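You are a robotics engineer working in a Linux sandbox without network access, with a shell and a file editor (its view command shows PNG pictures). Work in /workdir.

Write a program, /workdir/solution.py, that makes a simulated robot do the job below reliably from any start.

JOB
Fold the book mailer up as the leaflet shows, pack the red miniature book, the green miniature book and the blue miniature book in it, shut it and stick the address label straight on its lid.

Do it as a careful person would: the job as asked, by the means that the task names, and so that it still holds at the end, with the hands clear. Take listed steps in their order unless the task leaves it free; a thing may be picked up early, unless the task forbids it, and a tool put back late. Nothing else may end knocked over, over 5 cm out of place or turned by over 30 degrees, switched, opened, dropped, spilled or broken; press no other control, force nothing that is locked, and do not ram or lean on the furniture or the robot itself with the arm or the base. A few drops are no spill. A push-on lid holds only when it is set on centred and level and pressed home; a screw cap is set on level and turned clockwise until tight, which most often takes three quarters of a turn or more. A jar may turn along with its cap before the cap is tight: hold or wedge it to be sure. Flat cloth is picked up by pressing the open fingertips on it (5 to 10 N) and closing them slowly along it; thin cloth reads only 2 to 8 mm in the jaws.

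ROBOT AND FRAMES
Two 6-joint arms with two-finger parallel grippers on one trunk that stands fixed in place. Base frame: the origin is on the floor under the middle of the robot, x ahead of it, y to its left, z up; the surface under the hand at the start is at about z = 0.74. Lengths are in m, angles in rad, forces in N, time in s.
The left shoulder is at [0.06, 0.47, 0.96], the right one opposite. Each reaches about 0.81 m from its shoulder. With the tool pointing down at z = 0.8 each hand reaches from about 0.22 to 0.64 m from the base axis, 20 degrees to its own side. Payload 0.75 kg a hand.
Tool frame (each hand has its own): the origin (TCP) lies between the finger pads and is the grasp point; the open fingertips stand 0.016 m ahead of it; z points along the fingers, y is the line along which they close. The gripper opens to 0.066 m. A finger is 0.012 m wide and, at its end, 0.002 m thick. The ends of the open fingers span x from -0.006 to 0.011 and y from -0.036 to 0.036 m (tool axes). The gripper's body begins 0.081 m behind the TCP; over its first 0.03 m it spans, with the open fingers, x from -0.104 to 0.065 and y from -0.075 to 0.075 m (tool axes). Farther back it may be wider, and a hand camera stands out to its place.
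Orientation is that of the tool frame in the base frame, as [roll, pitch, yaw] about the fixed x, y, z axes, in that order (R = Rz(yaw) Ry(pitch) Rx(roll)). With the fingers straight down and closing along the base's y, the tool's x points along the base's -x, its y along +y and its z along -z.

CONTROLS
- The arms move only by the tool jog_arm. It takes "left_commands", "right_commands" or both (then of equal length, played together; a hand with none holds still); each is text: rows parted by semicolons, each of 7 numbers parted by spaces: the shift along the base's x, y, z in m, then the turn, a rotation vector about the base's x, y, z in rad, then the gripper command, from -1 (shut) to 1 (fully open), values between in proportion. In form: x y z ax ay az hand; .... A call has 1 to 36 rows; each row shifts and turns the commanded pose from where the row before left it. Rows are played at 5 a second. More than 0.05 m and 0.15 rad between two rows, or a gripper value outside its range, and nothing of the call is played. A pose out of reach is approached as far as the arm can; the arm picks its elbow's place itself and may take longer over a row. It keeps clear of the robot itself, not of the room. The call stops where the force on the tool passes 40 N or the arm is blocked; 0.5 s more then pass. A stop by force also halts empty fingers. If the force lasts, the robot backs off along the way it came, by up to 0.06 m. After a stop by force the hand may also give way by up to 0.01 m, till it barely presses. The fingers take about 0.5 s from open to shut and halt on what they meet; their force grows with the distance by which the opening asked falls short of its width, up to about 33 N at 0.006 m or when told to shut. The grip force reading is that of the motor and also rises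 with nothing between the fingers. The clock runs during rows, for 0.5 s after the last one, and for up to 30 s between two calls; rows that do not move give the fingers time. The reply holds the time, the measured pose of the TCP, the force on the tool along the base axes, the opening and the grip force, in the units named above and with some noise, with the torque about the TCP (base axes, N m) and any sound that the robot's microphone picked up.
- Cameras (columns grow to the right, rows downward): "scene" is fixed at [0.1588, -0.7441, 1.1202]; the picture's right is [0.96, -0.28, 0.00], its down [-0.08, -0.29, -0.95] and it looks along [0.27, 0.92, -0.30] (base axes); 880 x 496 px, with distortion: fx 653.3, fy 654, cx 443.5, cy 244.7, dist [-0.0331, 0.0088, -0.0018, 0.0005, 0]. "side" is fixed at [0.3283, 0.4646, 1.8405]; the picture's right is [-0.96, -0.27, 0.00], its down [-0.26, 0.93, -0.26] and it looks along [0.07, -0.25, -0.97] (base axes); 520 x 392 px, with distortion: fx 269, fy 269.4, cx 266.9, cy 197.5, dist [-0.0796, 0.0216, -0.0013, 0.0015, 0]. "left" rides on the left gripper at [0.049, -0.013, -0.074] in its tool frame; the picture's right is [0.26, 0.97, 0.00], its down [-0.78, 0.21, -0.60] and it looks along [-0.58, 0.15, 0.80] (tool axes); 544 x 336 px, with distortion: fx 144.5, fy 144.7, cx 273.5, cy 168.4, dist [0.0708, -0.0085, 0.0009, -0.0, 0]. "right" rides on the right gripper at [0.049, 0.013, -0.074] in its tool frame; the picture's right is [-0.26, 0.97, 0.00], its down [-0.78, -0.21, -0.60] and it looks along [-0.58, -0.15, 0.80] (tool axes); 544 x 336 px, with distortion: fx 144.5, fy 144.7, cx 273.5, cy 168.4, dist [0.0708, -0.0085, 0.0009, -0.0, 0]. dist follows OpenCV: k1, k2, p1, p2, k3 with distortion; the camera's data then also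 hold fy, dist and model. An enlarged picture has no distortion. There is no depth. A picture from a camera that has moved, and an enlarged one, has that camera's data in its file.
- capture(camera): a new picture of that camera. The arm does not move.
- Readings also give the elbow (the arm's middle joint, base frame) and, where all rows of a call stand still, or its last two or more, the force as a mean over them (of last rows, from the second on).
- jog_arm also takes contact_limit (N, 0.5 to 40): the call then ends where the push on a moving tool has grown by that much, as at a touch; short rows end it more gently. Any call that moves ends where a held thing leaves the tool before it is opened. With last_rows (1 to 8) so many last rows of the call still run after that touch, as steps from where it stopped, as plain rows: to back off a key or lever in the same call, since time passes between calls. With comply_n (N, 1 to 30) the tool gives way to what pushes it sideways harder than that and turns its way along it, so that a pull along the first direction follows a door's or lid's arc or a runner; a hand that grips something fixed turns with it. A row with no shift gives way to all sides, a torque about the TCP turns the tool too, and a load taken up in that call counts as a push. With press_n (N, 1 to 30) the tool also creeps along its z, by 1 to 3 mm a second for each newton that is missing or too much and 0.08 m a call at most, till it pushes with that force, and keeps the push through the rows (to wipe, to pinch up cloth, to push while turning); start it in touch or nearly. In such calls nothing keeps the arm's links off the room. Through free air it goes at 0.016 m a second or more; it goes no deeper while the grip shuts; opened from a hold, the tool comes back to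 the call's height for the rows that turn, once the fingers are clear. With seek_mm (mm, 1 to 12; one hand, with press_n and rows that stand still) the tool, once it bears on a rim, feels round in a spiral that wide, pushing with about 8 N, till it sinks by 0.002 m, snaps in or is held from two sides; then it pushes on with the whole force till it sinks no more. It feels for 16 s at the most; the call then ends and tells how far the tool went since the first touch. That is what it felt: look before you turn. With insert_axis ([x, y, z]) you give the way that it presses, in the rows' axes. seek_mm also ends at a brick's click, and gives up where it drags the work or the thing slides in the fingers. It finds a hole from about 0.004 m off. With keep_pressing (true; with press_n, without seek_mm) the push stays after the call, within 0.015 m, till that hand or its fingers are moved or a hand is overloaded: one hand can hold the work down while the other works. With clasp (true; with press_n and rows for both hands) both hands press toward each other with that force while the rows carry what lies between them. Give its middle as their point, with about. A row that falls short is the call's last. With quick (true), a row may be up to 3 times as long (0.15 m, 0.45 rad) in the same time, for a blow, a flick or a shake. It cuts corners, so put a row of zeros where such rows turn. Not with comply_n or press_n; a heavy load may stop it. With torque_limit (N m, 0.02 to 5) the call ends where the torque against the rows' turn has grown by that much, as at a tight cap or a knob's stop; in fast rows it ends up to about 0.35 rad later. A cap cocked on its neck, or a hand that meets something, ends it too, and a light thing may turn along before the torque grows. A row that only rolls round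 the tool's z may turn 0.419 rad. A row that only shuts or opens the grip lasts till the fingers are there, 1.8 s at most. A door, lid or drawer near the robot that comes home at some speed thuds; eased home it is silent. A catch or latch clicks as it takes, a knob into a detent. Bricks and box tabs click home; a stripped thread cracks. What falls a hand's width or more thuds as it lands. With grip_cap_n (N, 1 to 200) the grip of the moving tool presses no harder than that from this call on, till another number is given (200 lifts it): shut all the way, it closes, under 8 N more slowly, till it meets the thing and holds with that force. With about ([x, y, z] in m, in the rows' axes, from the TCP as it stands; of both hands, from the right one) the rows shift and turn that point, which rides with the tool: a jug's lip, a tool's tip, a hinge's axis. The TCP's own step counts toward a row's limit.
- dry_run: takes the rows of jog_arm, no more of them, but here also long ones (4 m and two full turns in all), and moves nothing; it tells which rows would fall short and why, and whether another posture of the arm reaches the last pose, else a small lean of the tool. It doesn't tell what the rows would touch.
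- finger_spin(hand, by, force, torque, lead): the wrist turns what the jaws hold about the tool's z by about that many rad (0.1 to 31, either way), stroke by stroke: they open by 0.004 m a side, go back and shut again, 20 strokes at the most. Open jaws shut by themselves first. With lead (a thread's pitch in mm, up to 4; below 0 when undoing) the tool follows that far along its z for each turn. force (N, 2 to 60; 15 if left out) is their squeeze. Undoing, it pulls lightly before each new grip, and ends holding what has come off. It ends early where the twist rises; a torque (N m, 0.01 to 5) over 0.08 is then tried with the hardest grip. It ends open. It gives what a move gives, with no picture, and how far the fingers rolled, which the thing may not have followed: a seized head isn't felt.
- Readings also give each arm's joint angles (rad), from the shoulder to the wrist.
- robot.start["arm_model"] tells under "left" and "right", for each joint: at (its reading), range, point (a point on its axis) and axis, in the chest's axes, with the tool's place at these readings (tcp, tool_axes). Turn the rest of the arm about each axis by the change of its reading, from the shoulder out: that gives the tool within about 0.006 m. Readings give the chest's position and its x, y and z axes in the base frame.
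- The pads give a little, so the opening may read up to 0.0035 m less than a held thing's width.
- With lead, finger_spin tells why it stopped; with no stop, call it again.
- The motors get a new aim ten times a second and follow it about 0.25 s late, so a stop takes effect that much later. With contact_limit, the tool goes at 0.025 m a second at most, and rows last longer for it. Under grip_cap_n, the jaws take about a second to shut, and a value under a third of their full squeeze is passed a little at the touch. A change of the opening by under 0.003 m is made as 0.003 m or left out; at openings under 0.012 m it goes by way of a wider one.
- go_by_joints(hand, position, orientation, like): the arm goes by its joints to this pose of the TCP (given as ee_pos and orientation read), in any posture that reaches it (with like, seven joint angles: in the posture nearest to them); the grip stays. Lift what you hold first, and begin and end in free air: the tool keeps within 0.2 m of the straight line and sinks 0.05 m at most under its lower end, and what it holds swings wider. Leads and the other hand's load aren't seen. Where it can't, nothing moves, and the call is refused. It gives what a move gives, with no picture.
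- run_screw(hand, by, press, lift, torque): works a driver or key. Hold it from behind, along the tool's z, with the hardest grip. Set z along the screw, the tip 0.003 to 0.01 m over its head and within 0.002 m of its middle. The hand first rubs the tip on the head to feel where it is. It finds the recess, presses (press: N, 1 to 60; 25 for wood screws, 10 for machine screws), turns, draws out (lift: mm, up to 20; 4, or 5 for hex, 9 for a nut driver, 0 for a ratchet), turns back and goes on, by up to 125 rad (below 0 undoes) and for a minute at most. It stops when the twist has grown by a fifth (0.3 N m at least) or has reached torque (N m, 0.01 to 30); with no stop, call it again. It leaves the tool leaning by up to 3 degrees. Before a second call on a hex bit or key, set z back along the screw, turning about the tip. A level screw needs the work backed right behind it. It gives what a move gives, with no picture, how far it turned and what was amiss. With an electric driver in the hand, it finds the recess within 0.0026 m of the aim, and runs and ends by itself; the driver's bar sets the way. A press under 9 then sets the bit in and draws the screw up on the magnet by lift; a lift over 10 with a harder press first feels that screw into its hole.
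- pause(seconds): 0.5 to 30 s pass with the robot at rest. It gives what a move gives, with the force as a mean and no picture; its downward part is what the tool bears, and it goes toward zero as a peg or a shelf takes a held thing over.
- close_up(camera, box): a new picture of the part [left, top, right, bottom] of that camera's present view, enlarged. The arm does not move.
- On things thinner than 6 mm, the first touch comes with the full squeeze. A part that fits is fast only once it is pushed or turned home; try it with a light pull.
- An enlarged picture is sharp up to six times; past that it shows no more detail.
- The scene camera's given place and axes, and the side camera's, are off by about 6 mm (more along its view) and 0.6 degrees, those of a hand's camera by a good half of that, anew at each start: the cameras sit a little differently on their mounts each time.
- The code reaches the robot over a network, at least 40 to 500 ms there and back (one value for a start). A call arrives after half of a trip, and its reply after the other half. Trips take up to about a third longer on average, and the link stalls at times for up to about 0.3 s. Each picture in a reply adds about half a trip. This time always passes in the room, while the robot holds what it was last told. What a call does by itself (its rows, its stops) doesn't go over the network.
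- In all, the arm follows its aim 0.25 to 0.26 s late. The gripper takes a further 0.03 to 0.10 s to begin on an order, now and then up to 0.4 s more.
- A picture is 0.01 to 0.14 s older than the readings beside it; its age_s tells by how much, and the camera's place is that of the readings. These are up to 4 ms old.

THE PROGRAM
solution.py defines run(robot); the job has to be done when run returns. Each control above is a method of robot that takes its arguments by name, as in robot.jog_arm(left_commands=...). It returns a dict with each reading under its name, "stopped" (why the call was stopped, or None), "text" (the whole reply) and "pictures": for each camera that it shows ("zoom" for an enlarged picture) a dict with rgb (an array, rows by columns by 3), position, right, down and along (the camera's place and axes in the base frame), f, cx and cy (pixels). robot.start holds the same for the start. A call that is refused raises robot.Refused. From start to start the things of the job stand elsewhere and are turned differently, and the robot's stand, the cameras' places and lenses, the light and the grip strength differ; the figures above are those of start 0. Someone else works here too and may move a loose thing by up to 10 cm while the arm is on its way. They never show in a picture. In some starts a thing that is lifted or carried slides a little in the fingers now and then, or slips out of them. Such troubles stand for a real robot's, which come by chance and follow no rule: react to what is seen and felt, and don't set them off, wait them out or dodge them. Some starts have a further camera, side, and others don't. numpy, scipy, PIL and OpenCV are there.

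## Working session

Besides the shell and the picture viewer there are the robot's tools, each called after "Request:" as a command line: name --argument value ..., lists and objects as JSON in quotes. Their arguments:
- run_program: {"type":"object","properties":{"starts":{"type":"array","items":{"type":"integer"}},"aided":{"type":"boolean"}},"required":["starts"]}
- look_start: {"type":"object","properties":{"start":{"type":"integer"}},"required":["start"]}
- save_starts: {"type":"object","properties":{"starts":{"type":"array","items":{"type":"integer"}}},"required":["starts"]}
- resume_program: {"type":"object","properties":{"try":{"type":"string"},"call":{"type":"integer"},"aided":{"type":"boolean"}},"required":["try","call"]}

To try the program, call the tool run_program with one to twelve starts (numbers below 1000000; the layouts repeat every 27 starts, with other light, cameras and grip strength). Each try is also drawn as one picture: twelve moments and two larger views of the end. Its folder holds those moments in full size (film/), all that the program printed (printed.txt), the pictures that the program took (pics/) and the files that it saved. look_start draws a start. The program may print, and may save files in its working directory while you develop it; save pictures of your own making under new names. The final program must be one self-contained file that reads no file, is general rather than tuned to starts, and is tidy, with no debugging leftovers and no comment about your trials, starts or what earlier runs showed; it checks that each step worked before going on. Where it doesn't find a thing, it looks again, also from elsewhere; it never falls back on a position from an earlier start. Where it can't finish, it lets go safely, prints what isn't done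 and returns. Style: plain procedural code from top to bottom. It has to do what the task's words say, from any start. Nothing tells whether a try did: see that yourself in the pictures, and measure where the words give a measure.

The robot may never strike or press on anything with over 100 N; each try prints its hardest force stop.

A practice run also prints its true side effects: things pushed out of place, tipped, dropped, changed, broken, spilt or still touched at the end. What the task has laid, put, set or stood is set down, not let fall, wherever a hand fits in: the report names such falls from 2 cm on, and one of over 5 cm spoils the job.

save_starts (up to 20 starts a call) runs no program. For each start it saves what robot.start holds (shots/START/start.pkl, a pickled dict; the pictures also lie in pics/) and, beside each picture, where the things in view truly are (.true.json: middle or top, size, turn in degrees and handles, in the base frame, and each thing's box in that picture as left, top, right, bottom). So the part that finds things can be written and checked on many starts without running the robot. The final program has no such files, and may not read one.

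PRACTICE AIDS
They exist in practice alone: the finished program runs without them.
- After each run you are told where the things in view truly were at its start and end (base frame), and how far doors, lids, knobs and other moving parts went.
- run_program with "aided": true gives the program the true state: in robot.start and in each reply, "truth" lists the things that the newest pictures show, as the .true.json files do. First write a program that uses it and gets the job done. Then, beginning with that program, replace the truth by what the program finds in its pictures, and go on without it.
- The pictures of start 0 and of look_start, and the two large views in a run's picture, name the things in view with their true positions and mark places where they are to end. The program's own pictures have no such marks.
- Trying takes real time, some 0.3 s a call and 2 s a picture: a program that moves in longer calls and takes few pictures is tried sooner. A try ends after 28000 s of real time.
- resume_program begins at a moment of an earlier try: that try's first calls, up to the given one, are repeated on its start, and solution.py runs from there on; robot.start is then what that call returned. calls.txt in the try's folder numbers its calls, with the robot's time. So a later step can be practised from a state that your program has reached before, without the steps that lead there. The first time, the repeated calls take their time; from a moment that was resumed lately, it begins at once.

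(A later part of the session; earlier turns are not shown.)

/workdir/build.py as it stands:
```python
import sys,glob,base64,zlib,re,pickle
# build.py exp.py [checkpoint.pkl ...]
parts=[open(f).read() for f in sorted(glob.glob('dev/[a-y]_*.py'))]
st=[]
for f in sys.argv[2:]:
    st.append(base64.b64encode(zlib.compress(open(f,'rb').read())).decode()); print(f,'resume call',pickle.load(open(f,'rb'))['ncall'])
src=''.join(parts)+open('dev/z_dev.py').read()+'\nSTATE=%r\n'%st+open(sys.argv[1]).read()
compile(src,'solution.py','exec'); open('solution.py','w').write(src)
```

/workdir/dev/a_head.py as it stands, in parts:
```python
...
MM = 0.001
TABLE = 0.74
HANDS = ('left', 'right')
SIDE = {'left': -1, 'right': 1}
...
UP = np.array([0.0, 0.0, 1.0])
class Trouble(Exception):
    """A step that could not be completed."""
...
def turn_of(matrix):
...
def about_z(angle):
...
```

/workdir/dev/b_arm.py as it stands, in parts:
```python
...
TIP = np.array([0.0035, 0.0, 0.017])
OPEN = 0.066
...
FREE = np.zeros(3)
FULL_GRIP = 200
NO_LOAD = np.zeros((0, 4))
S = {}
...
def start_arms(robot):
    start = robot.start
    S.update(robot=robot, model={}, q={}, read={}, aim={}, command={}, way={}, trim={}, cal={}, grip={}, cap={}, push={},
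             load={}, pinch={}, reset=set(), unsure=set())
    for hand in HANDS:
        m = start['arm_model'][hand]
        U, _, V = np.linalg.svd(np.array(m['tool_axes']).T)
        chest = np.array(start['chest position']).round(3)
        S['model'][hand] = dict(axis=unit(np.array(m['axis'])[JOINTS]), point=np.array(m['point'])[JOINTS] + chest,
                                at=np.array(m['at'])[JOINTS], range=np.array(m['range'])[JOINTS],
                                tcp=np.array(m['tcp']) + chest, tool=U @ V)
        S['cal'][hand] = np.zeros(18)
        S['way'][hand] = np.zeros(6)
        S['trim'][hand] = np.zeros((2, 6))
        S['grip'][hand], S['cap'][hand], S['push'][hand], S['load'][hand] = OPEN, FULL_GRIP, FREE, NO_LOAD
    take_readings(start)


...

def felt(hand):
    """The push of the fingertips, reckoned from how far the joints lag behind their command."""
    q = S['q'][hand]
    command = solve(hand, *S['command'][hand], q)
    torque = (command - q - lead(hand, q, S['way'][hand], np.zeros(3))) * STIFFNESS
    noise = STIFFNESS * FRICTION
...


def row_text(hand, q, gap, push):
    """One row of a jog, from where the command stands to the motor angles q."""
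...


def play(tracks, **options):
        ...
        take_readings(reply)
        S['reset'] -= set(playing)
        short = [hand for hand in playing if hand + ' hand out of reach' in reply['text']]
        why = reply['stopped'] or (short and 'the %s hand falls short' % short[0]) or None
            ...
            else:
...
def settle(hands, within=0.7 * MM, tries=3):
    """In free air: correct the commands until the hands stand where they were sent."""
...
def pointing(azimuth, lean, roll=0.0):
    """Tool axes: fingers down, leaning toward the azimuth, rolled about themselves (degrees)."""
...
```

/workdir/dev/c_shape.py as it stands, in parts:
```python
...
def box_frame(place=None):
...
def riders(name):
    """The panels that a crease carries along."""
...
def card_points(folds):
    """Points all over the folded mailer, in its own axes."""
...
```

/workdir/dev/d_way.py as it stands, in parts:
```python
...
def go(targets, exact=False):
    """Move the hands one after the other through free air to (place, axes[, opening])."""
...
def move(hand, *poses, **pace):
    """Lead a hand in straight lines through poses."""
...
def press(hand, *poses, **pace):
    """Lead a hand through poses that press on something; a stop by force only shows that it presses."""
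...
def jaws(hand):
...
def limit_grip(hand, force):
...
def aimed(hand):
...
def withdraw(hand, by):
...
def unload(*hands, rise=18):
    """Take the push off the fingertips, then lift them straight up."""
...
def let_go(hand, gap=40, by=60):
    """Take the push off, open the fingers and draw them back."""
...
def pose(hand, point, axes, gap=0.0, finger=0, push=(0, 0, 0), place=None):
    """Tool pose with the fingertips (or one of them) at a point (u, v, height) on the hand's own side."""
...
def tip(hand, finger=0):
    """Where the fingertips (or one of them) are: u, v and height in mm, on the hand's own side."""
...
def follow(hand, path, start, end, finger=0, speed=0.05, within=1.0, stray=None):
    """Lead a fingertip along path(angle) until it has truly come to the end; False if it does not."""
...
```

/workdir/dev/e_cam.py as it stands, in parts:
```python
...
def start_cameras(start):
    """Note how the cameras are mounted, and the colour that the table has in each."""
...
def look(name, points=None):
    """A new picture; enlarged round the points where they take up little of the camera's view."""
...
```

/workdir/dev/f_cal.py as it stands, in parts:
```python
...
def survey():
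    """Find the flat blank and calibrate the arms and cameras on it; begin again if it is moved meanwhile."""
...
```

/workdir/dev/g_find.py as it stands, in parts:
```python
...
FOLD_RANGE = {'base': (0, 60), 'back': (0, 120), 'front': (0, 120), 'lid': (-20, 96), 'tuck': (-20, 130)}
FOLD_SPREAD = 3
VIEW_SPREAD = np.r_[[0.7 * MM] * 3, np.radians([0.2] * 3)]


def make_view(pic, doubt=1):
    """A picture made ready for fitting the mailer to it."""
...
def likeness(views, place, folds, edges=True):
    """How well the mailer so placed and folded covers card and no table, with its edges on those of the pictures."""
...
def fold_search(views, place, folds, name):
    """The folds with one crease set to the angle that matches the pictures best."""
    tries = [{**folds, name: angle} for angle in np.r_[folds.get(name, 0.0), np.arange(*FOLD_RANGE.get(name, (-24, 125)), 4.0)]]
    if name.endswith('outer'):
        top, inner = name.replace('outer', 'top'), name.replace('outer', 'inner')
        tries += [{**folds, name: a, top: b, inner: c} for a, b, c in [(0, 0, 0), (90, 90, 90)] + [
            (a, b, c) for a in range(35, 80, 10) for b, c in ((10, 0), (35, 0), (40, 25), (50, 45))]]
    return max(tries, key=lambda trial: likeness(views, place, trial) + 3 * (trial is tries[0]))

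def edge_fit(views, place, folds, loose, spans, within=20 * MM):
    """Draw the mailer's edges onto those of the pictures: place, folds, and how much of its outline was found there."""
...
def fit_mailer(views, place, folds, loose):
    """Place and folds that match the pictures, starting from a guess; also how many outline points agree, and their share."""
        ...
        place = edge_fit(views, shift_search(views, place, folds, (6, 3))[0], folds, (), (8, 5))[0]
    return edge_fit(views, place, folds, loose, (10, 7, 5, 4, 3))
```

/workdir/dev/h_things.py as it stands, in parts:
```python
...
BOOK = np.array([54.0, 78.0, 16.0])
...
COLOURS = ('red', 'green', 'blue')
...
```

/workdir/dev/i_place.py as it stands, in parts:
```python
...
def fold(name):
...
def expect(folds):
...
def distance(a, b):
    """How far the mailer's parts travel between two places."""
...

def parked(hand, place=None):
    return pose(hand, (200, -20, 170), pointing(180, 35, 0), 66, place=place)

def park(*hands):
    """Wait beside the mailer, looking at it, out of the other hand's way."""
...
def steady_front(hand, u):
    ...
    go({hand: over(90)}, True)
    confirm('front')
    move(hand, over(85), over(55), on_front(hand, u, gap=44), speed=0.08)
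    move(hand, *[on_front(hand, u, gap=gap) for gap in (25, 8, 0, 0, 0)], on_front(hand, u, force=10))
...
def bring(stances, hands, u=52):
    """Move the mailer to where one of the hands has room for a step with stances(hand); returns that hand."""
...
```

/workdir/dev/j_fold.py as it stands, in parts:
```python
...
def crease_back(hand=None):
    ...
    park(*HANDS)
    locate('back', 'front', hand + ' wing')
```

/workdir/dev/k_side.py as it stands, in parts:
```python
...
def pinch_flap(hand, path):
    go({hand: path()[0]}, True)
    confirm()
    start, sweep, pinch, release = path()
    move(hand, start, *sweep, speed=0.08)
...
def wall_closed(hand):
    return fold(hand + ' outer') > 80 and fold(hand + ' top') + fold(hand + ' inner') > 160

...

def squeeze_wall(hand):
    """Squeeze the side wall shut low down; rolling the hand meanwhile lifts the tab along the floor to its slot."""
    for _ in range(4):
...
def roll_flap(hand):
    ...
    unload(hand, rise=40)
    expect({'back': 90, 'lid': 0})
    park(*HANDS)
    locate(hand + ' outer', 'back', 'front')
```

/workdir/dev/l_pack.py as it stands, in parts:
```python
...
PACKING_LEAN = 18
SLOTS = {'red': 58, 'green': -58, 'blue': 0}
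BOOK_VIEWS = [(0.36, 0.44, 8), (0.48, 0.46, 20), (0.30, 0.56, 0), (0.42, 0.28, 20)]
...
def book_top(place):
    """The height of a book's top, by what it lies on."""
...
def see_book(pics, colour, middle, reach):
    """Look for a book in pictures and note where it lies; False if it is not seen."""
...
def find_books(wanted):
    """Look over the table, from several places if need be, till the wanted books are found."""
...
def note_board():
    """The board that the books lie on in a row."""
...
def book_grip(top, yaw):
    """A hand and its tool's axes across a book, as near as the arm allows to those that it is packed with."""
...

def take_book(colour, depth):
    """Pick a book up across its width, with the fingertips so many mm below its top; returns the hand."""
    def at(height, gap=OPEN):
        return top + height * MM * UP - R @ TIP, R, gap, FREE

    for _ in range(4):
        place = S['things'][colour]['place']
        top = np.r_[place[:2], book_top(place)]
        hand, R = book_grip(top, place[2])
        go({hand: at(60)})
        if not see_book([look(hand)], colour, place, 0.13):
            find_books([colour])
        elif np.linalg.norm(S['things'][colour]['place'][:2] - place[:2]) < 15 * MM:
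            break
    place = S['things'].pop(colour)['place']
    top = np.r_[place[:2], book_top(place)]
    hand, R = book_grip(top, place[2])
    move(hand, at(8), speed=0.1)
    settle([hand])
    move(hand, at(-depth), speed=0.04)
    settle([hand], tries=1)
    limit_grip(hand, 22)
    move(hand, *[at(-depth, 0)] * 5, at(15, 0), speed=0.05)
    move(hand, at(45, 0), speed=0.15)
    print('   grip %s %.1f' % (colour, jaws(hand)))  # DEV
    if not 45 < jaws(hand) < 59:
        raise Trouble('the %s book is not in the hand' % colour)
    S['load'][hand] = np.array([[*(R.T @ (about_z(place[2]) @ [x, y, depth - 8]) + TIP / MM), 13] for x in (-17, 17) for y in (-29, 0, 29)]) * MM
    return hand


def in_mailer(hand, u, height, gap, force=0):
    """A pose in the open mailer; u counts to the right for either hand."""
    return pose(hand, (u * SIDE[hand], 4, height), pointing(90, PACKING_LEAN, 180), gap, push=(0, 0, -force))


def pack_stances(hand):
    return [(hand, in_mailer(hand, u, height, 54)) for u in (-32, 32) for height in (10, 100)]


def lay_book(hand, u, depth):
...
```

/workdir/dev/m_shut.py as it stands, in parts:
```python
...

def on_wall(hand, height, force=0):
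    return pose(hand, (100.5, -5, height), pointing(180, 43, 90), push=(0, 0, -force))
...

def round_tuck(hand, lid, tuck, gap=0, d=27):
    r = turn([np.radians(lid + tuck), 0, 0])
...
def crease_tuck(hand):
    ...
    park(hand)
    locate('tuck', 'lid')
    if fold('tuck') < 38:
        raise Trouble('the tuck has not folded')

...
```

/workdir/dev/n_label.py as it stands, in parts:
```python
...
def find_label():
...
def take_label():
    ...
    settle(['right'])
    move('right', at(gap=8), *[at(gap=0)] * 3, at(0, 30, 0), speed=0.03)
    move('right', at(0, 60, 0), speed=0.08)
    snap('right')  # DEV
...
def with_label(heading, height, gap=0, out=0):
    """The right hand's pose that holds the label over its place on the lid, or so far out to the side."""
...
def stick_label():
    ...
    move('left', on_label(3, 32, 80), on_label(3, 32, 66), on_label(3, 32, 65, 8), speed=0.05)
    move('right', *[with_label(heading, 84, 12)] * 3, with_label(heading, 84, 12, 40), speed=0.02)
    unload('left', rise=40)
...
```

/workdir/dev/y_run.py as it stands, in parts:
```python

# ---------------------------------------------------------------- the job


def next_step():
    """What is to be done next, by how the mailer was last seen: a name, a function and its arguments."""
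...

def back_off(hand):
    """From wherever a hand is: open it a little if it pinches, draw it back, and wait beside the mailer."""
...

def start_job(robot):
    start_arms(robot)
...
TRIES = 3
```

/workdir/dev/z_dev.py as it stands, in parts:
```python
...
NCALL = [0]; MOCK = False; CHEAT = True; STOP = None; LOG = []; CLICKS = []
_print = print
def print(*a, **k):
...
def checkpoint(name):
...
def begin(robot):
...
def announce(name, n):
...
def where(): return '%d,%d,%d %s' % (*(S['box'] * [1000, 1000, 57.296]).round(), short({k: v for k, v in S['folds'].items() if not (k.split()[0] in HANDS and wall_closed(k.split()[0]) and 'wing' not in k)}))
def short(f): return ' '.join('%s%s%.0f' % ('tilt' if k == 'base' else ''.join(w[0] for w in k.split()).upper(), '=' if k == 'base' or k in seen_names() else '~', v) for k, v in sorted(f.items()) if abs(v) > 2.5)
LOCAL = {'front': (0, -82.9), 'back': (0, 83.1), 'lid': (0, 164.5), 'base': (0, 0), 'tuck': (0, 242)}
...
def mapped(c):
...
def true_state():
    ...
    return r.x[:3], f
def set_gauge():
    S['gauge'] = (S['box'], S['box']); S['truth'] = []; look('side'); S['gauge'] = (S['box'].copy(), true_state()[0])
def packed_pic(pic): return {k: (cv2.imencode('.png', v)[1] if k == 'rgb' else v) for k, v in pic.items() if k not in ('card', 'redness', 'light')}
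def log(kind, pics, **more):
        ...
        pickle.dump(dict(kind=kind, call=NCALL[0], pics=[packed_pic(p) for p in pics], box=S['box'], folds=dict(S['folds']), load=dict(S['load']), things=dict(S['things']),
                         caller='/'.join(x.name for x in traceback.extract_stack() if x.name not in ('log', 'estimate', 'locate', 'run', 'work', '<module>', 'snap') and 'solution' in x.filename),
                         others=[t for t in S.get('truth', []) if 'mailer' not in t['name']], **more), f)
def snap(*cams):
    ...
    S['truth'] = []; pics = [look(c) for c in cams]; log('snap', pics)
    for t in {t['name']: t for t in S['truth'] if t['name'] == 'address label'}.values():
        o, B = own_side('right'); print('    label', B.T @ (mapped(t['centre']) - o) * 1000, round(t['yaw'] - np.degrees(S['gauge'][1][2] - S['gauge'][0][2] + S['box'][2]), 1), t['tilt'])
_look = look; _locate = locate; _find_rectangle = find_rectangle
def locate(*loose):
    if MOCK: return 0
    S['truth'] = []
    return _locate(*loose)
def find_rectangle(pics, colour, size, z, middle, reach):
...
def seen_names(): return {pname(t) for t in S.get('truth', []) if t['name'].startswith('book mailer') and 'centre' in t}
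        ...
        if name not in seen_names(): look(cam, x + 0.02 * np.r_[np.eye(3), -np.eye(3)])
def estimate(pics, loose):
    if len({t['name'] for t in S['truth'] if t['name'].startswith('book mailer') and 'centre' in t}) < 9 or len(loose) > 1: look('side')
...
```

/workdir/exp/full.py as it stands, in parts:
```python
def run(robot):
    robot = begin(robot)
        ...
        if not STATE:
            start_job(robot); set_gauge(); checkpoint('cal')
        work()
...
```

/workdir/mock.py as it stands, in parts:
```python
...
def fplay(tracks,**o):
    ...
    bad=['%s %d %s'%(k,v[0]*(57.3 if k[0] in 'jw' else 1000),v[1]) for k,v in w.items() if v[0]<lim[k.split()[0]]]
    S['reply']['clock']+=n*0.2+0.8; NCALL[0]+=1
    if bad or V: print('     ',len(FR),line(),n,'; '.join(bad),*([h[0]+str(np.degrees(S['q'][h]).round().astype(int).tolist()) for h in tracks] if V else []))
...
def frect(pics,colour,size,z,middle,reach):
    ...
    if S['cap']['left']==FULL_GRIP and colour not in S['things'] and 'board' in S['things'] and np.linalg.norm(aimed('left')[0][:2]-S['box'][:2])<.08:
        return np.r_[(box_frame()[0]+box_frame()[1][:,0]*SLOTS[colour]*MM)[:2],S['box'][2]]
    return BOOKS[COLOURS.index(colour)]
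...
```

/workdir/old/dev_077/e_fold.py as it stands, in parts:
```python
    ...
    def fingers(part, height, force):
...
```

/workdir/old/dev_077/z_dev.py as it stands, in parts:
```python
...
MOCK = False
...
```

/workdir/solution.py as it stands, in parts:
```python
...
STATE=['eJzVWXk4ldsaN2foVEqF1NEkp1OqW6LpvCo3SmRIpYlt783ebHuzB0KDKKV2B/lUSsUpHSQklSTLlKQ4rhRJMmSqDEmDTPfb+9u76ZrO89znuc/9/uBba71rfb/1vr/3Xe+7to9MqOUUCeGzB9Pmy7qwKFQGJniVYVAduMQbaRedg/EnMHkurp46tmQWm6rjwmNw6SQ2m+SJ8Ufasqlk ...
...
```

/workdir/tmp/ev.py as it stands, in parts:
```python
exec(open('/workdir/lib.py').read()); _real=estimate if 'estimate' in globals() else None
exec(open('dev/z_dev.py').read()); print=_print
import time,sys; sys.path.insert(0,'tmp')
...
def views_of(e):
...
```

```bash
cd /workdir && python3 - <<'E'
def sub(f,a,b,n=1):
    s=open(f).read(); assert s.count(a)>=1,(f,a); open(f,'w').write(s.replace(a,b) if n==0 else s.replace(a,b,n))
g='dev/g_find.py'
sub(g,"FOLD_SPREAD = 3\nVIEW_SPREAD = np.r_[[0.7 * MM] * 3, np.radians([0.2] * 3)]\n","FOLD_SPREAD = 1.2\nVIEW_SPREAD = np.r_[[0.5 * MM] * 3, np.radians([0.14] * 3)]\n")
sub(g,"FOLD_RANGE.get(name, (-24, 125))","FOLD_RANGE.get(name, (-48, 125))")
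sub(g,"""(90, 90, 90)] + [
            (a, b, c) for a in range(35, 80, 10) for b, c in ((10, 0), (35, 0), (40, 25), (50, 45))]]""","""(90, 90, 90)] + [
            (a, b, c) for a in range(25, 90, 8) for b, c in ((10, 0), (30, 0), (45, 10), (40, 25), (50, 45))]]""")
sub(g,"""    return edge_fit(views, place, folds, loose, (10, 7, 5, 4, 3))
""","""    return edge_fit(views, place, folds, loose, (10, 7, 5, 4, 3))


def search_mailer(views, place, folds, loose):
    \"\"\"The best fit from guesses all round a place.\"\"\"
    steps = np.arange(-0.125, 0.13, 0.025)
    guesses = place + np.stack(np.meshgrid(steps, steps, np.radians([-22, 0, 22])), -1).reshape(-1, 3)
    best = np.argsort([-likeness(views, guess, folds, False) for guess in guesses])[:3]
    return max((fit_mailer(views, guess, folds, loose) for guess in guesses[best]), key=lambda fit: likeness(views, *fit[:2]))


def agrees(fit, share):
    return fit[2] >= 30 and fit[3] >= share
""")
i='dev/i_place.py'
s=open(i).read(); a=s.index('def locate('); b=s.index('def parked(')
s=s[:a]+'''def views_of(cameras):
    o, B = box_frame()
    around = (np.r_[card_points(S['folds']), card_points({}) * 0.6] * 1.15) @ B.T + o
    return [make_view(look(name, around if name in HANDS else None), 3 if name in S['pinch'] else 1) for name in cameras]


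def locate(*loose, untouched=False):
    """Look at the mailer with the hands' cameras; the named creases may stand anywhere. Returns how far it has moved."""
    views, before = views_of(HANDS), S['box']
    fit = fit_mailer(views, before, S['folds'], loose)
    if not agrees(fit, 0.45) and not S['pinch']:
        fit = max(fit, search_mailer(views, before, S['folds'], loose), key=lambda fit: likeness(views, *fit[:2]))
    if untouched and distance(before, fit[0]) < 12 * MM:
        fit = edge_fit(views, before, fit[1], loose, (7, 5, 4, 3), 2 * MM)
    report(views, loose, fit)  # DEV
    if not agrees(fit, 0.28):
        raise Trouble('the mailer does not look as expected')
    S['box'], S['folds'] = fit[:2]
    return distance(before, S['box'])


def confirm(*loose):
    """Look again just before touching the mailer."""
    if locate(*loose, untouched=True) > 20 * MM:
        raise Trouble('the mailer has been moved')


'''+s[b:]
s=s.replace("pose(hand, (200, -20, 170), pointing(180, 35, 0), 66, place=place)","pose(hand, (205, -20, 185), pointing(180, 23, 0), 66, place=place)")
s=s.replace("    confirm('front')\n","    confirm()\n")
open(i,'w').write(s)
sub('dev/j_fold.py',"locate('back', 'front', hand + ' wing')","locate('back', 'front', hand + ' wing', 'left back ear', 'right back ear')")
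b='dev/b_arm.py'
sub(b,"        S['reset'] -= set(playing)\n","        S['clicks'] += 'click' in reply['text']\n        S['reset'] -= set(playing)\n")
sub(b,"load={}, pinch={}, reset=set(), unsure=set())","load={}, pinch={}, held={}, reset=set(), unsure=set(), clicks=0)")
s=open(b).read(); a=s.index('def felt('); e=s.index('def row_text('); open(b,'w').write(s[:a]+s[e:])
k='dev/k_side.py'
sub(k,"    return fold(hand + ' outer') > 80 and fold(hand + ' top') + fold(hand + ' inner') > 160",
 "    \"\"\"Whether a side wall looks closed, after it has clicked or has been pressed home twice.\"\"\"\n    return S['pressed'][hand] >= 2 and fold(hand + ' outer') > 78 and fold(hand + ' top') + fold(hand + ' inner') > 155")
sub(k,"    squeeze_wall(hand)\n    limit_grip(hand, 8)","    clicks = S['clicks']\n    squeeze_wall(hand)\n    limit_grip(hand, 8)")
sub(k,"    expect({'back': 90, 'lid': 0})\n","    S['pressed'][hand] += 1 + (S['clicks'] > clicks)\n    expect({'back': 90, 'lid': 0})\n")

p='dev/l_pack.py'
sub(p,"SLOTS = {'red': 58, 'green': -58, 'blue': 0}","SLOTS = {'red': 59, 'green': -59, 'blue': 0}")
s=open(p).read(); a=s.index('def take_book(')
s=s[:a]+'''def take_book(colour, depth):
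    """Pick a book up across its width, with the fingertips so many mm below its top; returns the hand."""
    def at(height, gap=OPEN):
        return top + height * MM * UP - R @ TIP, R, gap, FREE

    seen_by = None
    for _ in range(6):
        place = S['things'][colour]['place']
        top = np.r_[place[:2], book_top(place)]
        hand, R = book_grip(top, place[2])
        if hand == seen_by and np.linalg.norm(aimed(hand)[0] - at(60)[0]) + 0.05 * np.linalg.norm(turn_of(R @ aimed(hand)[1].T)) < 20 * MM:
            break
        park(*[other for other in HANDS if other != hand])
        go({hand: at(60)})
        seen_by = hand if see_book([look(hand)], colour, place, 0.13) else find_books([colour])
    else:
        raise Trouble('the %s book cannot be made out' % colour)
    del S['things'][colour]
    move(hand, at(8), speed=0.1)
    settle([hand])
    move(hand, at(-depth), speed=0.04)
    settle([hand], tries=1)
    limit_grip(hand, 22)
    S['held'][hand] = at(-depth, 0)
    move(hand, *[at(-depth, 0)] * 5, at(15, 0), speed=0.05)
    move(hand, at(45, 0), speed=0.15)
    S['load'][hand] = np.array([[*(R.T @ (about_z(place[2]) @ [x, y, depth - 8]) + TIP / MM), 13] for x in (-17, 17) for y in (-29, 0, 29)]) * MM
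    check_book(hand)
    return hand


def check_book(hand):
    print('   grip %.1f' % jaws(hand))  # DEV
    if not 45 < jaws(hand) < 59:
        del S['held'][hand]
        raise Trouble('the book is not in the hand')


def in_mailer(hand, u, height, gap, force=0, v=2):
    """A pose in the open mailer; u counts to the right for either hand."""
    return pose(hand, (u * SIDE[hand], v, height), pointing(90, PACKING_LEAN, 180), gap, push=(0, 0, -force))


def pack_stances(hand):
    return [(hand, in_mailer(hand, u, height, 54)) for u in (-32, 32) for height in (10, 100)]


def lay_book(hand, u, height, gap):
    """Lower the held book into the mailer till the fingertips are at a height, and let go of it."""
    for _ in range(3):
        go({hand: in_mailer(hand, u, 100, 0)})
        check_book(hand)
        if locate(untouched=True) < 10 * MM:
            break
    move(hand, in_mailer(hand, u, 100, 0), in_mailer(hand, u, height + 20, 0), speed=0.08)
    settle([hand])
    move(hand, in_mailer(hand, u, height, 0), speed=0.04)
    del S['held'][hand]
    S['load'][hand] = NO_LOAD
    move(hand, *[in_mailer(hand, u, height, gap)] * 4, in_mailer(hand, u, 32, gap), speed=0.06)
    limit_grip(hand, FULL_GRIP)


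def push_book(hand, start, end, v):
    """Push a book along the mailer's floor with the shut fingers."""
    def behind(u, height, spare=0):
        return in_mailer(hand, side * (u - BOOK[0] / 2 - 6 - spare), height, 0, v=np.clip(v + 3, -4, 12))

    side, start, end = np.sign(end), start * np.sign(end), abs(end)
    move(hand, behind(start, 70, 10), behind(start, 32, 10), behind(start, 10, 10), speed=0.08)
    settle([hand], tries=1)
    follow(hand, lambda u: behind(u, 10), start - 8, end, speed=0.03)
    move(hand, behind(end, 12, 6), behind(end, 30, 10), speed=0.08)


def look_in(hand, colour):
    """Look down into the mailer for a book: its u and v in mm, and how far it reaches to either side."""
    move(hand, in_mailer(hand, 0, 60, S['grip'][hand] / MM), in_mailer(hand, 0, 100, 66), speed=0.15)
    locate(untouched=True)
    if not see_book([look(hand)], colour, S['box'], 0.1):
        raise Trouble('the %s book is not in the mailer' % colour)
    place = S['things'].pop(colour)['place']
    o, B = box_frame()
    u, v, _ = (np.r_[place[:2], 0] - o) @ B / MM
    skew = place[2] - S['box'][2]
    print('   book', colour, np.round([u, v, (np.degrees(skew) + 90) % 180 - 90], 1), true_books())  # DEV
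    if abs(u) > 75 or abs(v) > 25:
        raise Trouble('the %s book is not in the mailer' % colour)
    return u, v, np.abs([np.cos(skew), np.sin(skew)]) @ BOOK[:2] / 2


def pack_book(colour):
    """Lay a book on the mailer's floor: the first two are pushed to the ends, the last goes between them."""
    slot = SLOTS[colour]
    if colour not in S['things']:
        find_books([colour])
    bring(pack_stances, ['left'])
    park('right')
    if 'left' in S['pinch']:
        let_go('left')
    hand = take_book(colour, 10 if slot else 7)
    if slot:
        lay_book(hand, np.sign(slot) * 28, 8, 61)
    else:
        lay_book(hand, np.clip(np.mean(list(S['packed'].values())), -6, 6), 18, 58)
    u, v, half = look_in(hand, colour)
    aim = slot
    for _ in range(3 if slot else 0):
        short = min(abs(slot), 87.5 - half) - u * np.sign(slot)
        if short < 2:
            break
        aim = slot - np.sign(slot) * 2 if abs(u) < 45 else aim + np.sign(slot) * short
        push_book(hand, u, aim, v)
        u, v, half = look_in(hand, colour)
    S['packed'][colour] = u - np.sign(slot) * half
'''
open(p,'w').write(s)

m='dev/m_shut.py'
s=open(m).read(); a=s.index('def on_wall('); b=s.index('def round_tuck(')
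s=s[:a]+'''def on_wall(hand, height, force=0, u=99):
    return pose(hand, (u, -5, height), pointing(180, 43, 90), push=(0, 0, -force))


def press_wall(hand):
    """Hold the mailer down by the top of a side wall, clear of the lid."""
    go({hand: on_wall(hand, 95)}, True)
    confirm()
    for u in (99, 96, 102):
        move(hand, on_wall(hand, 85, u=u), on_wall(hand, 70, u=u), speed=0.06)
        settle([hand])
        press(hand, on_wall(hand, 66, 3, u), on_wall(hand, 66, 16, u), speed=0.04)
        print('   on wall', tip(hand))  # DEV
        if tip(hand)[2] > 59:
            return
        unload(hand)
    raise Trouble('the finger slips off the side wall')


'''+s[b:]
s=s.replace("""    locate('tuck', 'lid')
    if fold('tuck') < 38:
""","""    if locate('tuck', 'lid') > 8 * MM:
        raise Trouble('the mailer has slid away')
    if fold('tuck') < 38:
""")
open(m,'w').write(s)

y='dev/y_run.py'
s=open(y).read(); a=s.index('def back_off(')
s=s[:a].replace("# ---------------------------------------------------------------- the job\n","# ---------------------------------------------------------------- the job\n\nTRIES = 4\n")+'''def put_back(hand):
    """Set what a hand carries down where it was taken from."""
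    if hand in S['held']:
        p, R, gap, _ = S['held'].pop(hand)
        P, Q = aimed(hand)[:2]
        move(hand, (np.r_[P[:2], max(P[2], TABLE + 0.11)], Q, gap, FREE), speed=0.06)
        go({hand: (p + 45 * MM * UP, R)})
        press(hand, (p, R, gap, FREE))


def back_off(hand):
    """From wherever a hand is: set its load down, open it a little if it pinches, draw it back, and wait beside the mailer."""
    pinching = jaws(hand) > 1.2 and S['grip'][hand] < (jaws(hand) + 2) * MM or hand in S['held']
    gap = min(jaws(hand) + 22, OPEN / MM) if pinching else S['grip'][hand] / MM
    for action in (lambda: put_back(hand), lambda: let_go(hand, gap, 0), lambda: limit_grip(hand, FULL_GRIP), lambda: withdraw(hand, 60),
                   lambda: S['load'].update({hand: NO_LOAD}), lambda: S['pinch'].pop(hand, None), lambda: park(hand)):
        try:
            action()
        except (Trouble, S['robot'].Refused) as trouble:
            print('the %s hand, backing off: %s' % (hand, trouble))


def stand_back():
    """Take both hands off the work, the one that holds it down last."""
    for hand in sorted(HANDS, key=lambda hand: (hand in S['pinch'], np.linalg.norm(S['push'][hand]))):
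        if np.linalg.norm(parked(hand)[0] - aimed(hand)[0]) > 25 * MM:
            back_off(hand)


def look_afresh():
    """Find the mailer's place and every crease that may have changed, from higher up and with all cameras if need be."""
    loose = ['base', 'back', 'front'] + [hand + part for hand in HANDS if not wall_closed(hand) for part in (' outer', ' back ear', ' front ear')]
    if len(loose) == 3:
        loose = ['base', 'lid', 'tuck', 'left wing', 'right wing']
    for height in (230, 200):
        try:
            return locate(*loose)
        except Trouble:
            go({hand: pose(hand, (230, -20, height), pointing(180, 15), 66) for hand in HANDS})
            S['box'], S['folds'] = search_mailer(views_of(S['lens']), S['box'], S['folds'], loose)[:2]
    return locate(*loose)


def start_job(robot):
    start_arms(robot)
    start_cameras(robot.start)
    S.update(things={}, folds={}, packed={}, pressed=dict.fromkeys(HANDS, 0), labelled=False)
    survey()
    set_gauge()  # DEV
    S['nearest'] = S['box'][0] - 0.05
    find_label()
    find_books(COLOURS)
    note_board()


def work():
    """Do step after step, each a few times if need be, till the job is done."""
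    tries = {}
    while next_step():
        name, step, *arguments = next_step()
        tries[name] = tries.get(name, 0) + 1
        if tries[name] > TRIES:
            raise Trouble('could not ' + name)
        announce(name, tries[name])  # DEV
        try:
            step(*arguments)
        except (Trouble, S['robot'].Refused) as trouble:
            print('trying to %s: %s' % (name, trouble))
            stand_back()
            look_afresh()
'''
open(y,'w').write(s)
sub('dev/n_label.py',"    move('right', at(gap=8), *[at(gap=0)] * 3, at(0, 30, 0), speed=0.03)\n","    S['held']['right'] = at(gap=0)\n    move('right', at(gap=8), *[at(gap=0)] * 3, at(0, 30, 0), speed=0.03)\n")
sub('dev/n_label.py',"    move('right', *[with_label(heading, 84, 12)] * 3,","    del S['held']['right']\n    move('right', *[with_label(heading, 84, 12)] * 3,")

z='dev/z_dev.py'
s=open(z).read()
a=s.index('def estimate('); b=s.index('def run(')
s=s[:a]+'''def aided(): return bool(S['robot'].start.get('truth')) or bool(S.get('truth'))
def report(views, loose, fit):
    import traceback
    caller = '/'.join(x.name for x in traceback.extract_stack() if x.name not in ('report', 'locate', 'run', 'work', '<module>') and 'solution' in x.filename).replace('/confirm', '/c')
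    moved = np.r_[about_z(S['box'][2])[:2, :2].T @ (fit[0] - S['box'])[:2] * 1000, np.degrees(fit[0][2] - S['box'][2])]
    text = '    ~ %d %s m%s n%d s%.2f %s' % (NCALL[0], caller[-24:], moved.round().astype(int).tolist(), fit[2], fit[3], ' '.join('%s%.0f' % (abbr(k), fit[1][k]) for l in loose for k in (riders(l) if 'outer' in l else [l])))
    true = None
    if aided():
        if len(seen_names()) < 6: look('side' if 'side' in S['lens'] else 'scene')
        keep = S['folds']; S['folds'] = fit[1]; true = true_state(); S['folds'] = keep
        e = np.r_[about_z(true[0][2])[:2, :2].T @ (fit[0] - true[0])[:2] * 1000, np.degrees(fit[0][2] - true[0][2])]
        text += ' | e%s %s' % (e.round().astype(int).tolist(), ' '.join('%s=%.0f(%+.0f)' % (abbr(k), true[1][k], v - true[1][k]) for k, v in fit[1].items() if (k in seen_names() or k == 'base') and abs(v - true[1][k]) > 6))
    print(text.replace(', ', ','))
    log('locate', [v['pic'] for v in views], loose=loose, true=true, seen=seen_names(), fit=fit, pinch=dict(S['pinch']))
def abbr(k): return 'tilt' if k == 'base' else ''.join(w[0] for w in k.split()).upper()
def true_books():
    if MOCK or not aided(): return ''
    T = {tuple(np.round(t['centre'], 2)): t for t in S['truth'] if t['name'] == 'miniature book'}.values(); box = true_state()[0]; o, B = box_frame(box)
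    return [[*((mapped(t['centre']) - o) @ B * 1000).round().astype(int).tolist(), round((t['yaw'] - np.degrees(S['gauge'][1][2] - S['gauge'][0][2] + box[2]) + 90) % 180 - 90)] for t in T if np.linalg.norm(mapped(t['centre']) - o) < .12]
'''+s[b:]
s=s.replace('''def locate(*loose):
    if MOCK: return 0
    S['truth'] = []
    return _locate(*loose)''','''def locate(*loose, **more):
    if MOCK: return 0
    S['truth'] = []
    return _locate(*loose, **more)''')
s=s.replace("    S['gauge'] = (S['box'], S['box']); S['truth'] = []; look('side');","    if not aided(): return\n    S['gauge'] = (S['box'], S['box']); S['truth'] = []; look('side' if 'side' in S['lens'] else 'scene');")
s=s.replace("not in ('log', 'estimate',","not in ('log', 'report',")
s=s.replace("'%s%s%.0f' % ('tilt' if k == 'base' else ''.join(w[0] for w in k.split()).upper(), '=' if k == 'base' or k in seen_names() else '~', v) for k, v in sorted(f.items()) if abs(v) > 2.5)","'%s%.0f' % (abbr(k), v) for k, v in sorted(f.items()) if abs(v) > 4)")
open(z,'w').write(s)
sub('exp/full.py',"start_job(robot); set_gauge(); checkpoint('cal')","start_job(robot)") if 'set_gauge' in open('exp/full.py').read() else None
E
cat exp/full.py; tail -14 dev/z_dev.py
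```

```text
def run(robot):
    robot = begin(robot)
    try:
        if not STATE:
            start_job(robot); set_gauge(); checkpoint('cal')
        work()
        print('DONE', where()); _print('DONE')
    except Trouble as trouble:
        print('not done:', trouble, where()); _print('not done:', trouble)
    except SystemExit: pass
    print('cpu %.0f' % time.process_time())
def find_rectangle(pics, colour, size, z, middle, reach):
    place = _find_rectangle(pics, colour, size, z, middle, reach)
    if np.max(reach) > 0.03: log('find', pics, colour=colour, z=z, middle=middle, reach=reach, result=place)
    return place
def seen_names(): return {pname(t) for t in S.get('truth', []) if t['name'].startswith('book mailer') and 'centre' in t}
def seek(name):
    o, B = box_frame(); R, t = panel_frames(S['folds'])[name]; x = o + B @ (R @ np.r_[LOCAL[name], 0] * MM + t)
    for cam in ['side', name.split()[0] if name.split()[0] in HANDS else 'scene']:
        if name not in seen_names(): look(cam, x + 0.02 * np.r_[np.eye(3), -np.eye(3)])
def estimate(pics, loose):
    if len({t['name'] for t in S['truth'] if t['name'].startswith('book mailer') and 'centre' in t}) < 9 or len(loose) > 1: look('side')
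    for name in [r for l in loose if l != 'base' for r in (riders(l) if 'outer' in l else [l])]: seek(name)
    true = true_state(); log('locate', pics, loose=loose, true=true, seen=seen_names())
    return trueTraceback (most recent call last):
  File "<stdin>", line 298, in <module>
ValueError: substring not found
```

```bash
cd /workdir && python3 - <<'E'
z='dev/z_dev.py'
s=open(z).read()
a=s.index('def estimate(')
s=s[:a]+'''def aided(): return bool(S['robot'].start.get('truth')) or bool(S.get('truth'))
def report(views, loose, fit):
    import traceback
    caller = '/'.join(x.name for x in traceback.extract_stack() if x.name not in ('report', 'locate', 'run', 'work', '<module>') and 'solution' in x.filename).replace('/confirm', '/c')
    moved = np.r_[about_z(S['box'][2])[:2, :2].T @ (fit[0] - S['box'])[:2] * 1000, np.degrees(fit[0][2] - S['box'][2])]
    text = '    ~ %d %s m%s n%d s%.2f %s' % (NCALL[0], caller[-24:], moved.round().astype(int).tolist(), fit[2], fit[3], ' '.join('%s%.0f' % (abbr(k), fit[1][k]) for l in loose for k in (riders(l) if 'outer' in l else [l])))
    true = None
    if aided():
        if len(seen_names()) < 6: look('side' if 'side' in S['lens'] else 'scene')
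        keep = S['folds']; S['folds'] = fit[1]; true = true_state(); S['folds'] = keep
        e = np.r_[about_z(true[0][2])[:2, :2].T @ (fit[0] - true[0])[:2] * 1000, np.degrees(fit[0][2] - true[0][2])]
        text += ' | e%s %s' % (e.round().astype(int).tolist(), ' '.join('%s=%.0f(%+.0f)' % (abbr(k), true[1][k], v - true[1][k]) for k, v in fit[1].items() if (k in seen_names() or k == 'base') and abs(v - true[1][k]) > 6))
    print(text.replace(', ', ','))
    log('locate', [v['pic'] for v in views], loose=loose, true=true, seen=seen_names(), fit=fit, pinch=dict(S['pinch']))
def abbr(k): return 'tilt' if k == 'base' else ''.join(w[0] for w in k.split()).upper()
def true_books():
    if MOCK or not aided(): return ''
    T = {tuple(np.round(t['centre'], 2)): t for t in S['truth'] if t['name'] == 'miniature book'}.values(); box = true_state()[0]; o, B = box_frame(box)
    return [[*((mapped(t['centre']) - o) @ B * 1000).round().astype(int).tolist(), round((t['yaw'] - np.degrees(S['gauge'][1][2] - S['gauge'][0][2] + box[2]) + 90) % 180 - 90)] for t in T if np.linalg.norm(mapped(t['centre']) - o) < .12]
'''
s=s.replace('''def locate(*loose):
    if MOCK: return 0
    S['truth'] = []
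    return _locate(*loose)''','''def locate(*loose, **more):
    if MOCK: return 0
    S['truth'] = []
    return _locate(*loose, **more)''')
s=s.replace("    S['gauge'] = (S['box'], S['box']); S['truth'] = []; look('side');","    if not aided(): return\n    S['gauge'] = (S['box'], S['box']); S['truth'] = []; look('side' if 'side' in S['lens'] else 'scene');")
s=s.replace("not in ('log', 'estimate',","not in ('log', 'report',")
s=s.replace("'%s%s%.0f' % ('tilt' if k == 'base' else ''.join(w[0] for w in k.split()).upper(), '=' if k == 'base' or k in seen_names() else '~', v) for k, v in sorted(f.items()) if abs(v) > 2.5)","'%s%.0f' % (abbr(k), v) for k, v in sorted(f.items()) if abs(v) > 4)")
s=s.replace("    for t in {t['name']: t for t in S['truth'] if t['name'] == 'address label'}.values():","    for t in {t['name']: t for t in S['truth'] if t['name'] == 'address label' and aided()}.values():")
open(z,'w').write(s)
open('exp/full.py','w').write('''def run(robot):
    robot = begin(robot)
    try:
        if not STATE:
            start_job(robot)
        work()
        print('DONE', where()); _print('DONE')
    except (Trouble, robot.Refused) as trouble:
        print('not done:', trouble, where()); _print('not done:', trouble)
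        stand_back()
    except SystemExit: pass
    print('cpu %.0f' % time.process_time())
''')
s=open('mock.py').read()
s=s.replace("S['reply']['clock']+=n*0.2+0.8;","S['clicks']+=1; S['reply']['clock']+=n*0.2+0.8;")
s=s.replace("box_frame()[1][:,0]*SLOTS[colour]*MM)[:2],S['box'][2]]","box_frame()[1][:,0]*SLOTS[colour]*MM*(1 if HELD.setdefault(colour,[]).append(1) or len(HELD[colour])>2 else .47))[:2],S['box'][2]]")
open('mock.py','w').write(s)
E
python3 build.py exp/full.py && export OMP_NUM_THREADS=1 && (python3 mock.py 3 -c > tmp/m3.txt 2>&1 & python3 mock.py 7 -c > tmp/m7.txt 2>&1; wait; grep -v "^>>\|plan\|squeezed\|grip\|book" tmp/m3.txt | cut -c1-130 | head -40; echo; grep -v "^>>\|plan\|squeezed\|grip\|book" tmp/m7.txt | cut -c1-130 | head -40)
```

```text
   on wall [99. -5. 66.]
      258 take_label:2049 6 table right 1 finger-feeder
      259 take_label:2052 9 table right 0 finger-feeder
DONE 410,80,-90 B90 F90 LW90 L90 RW90 T90
DONE
cpu 43
time 714.199999999999

   on wall [99. -5. 66.]
      260 take_label:2049 6 table right 1 finger-feeder
      261 take_label:2052 9 table right 0 finger-feeder
DONE 360,110,-90 B90 F90 LW90 L90 RW90 T90
DONE
cpu 59
time 751.9999999999992
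```

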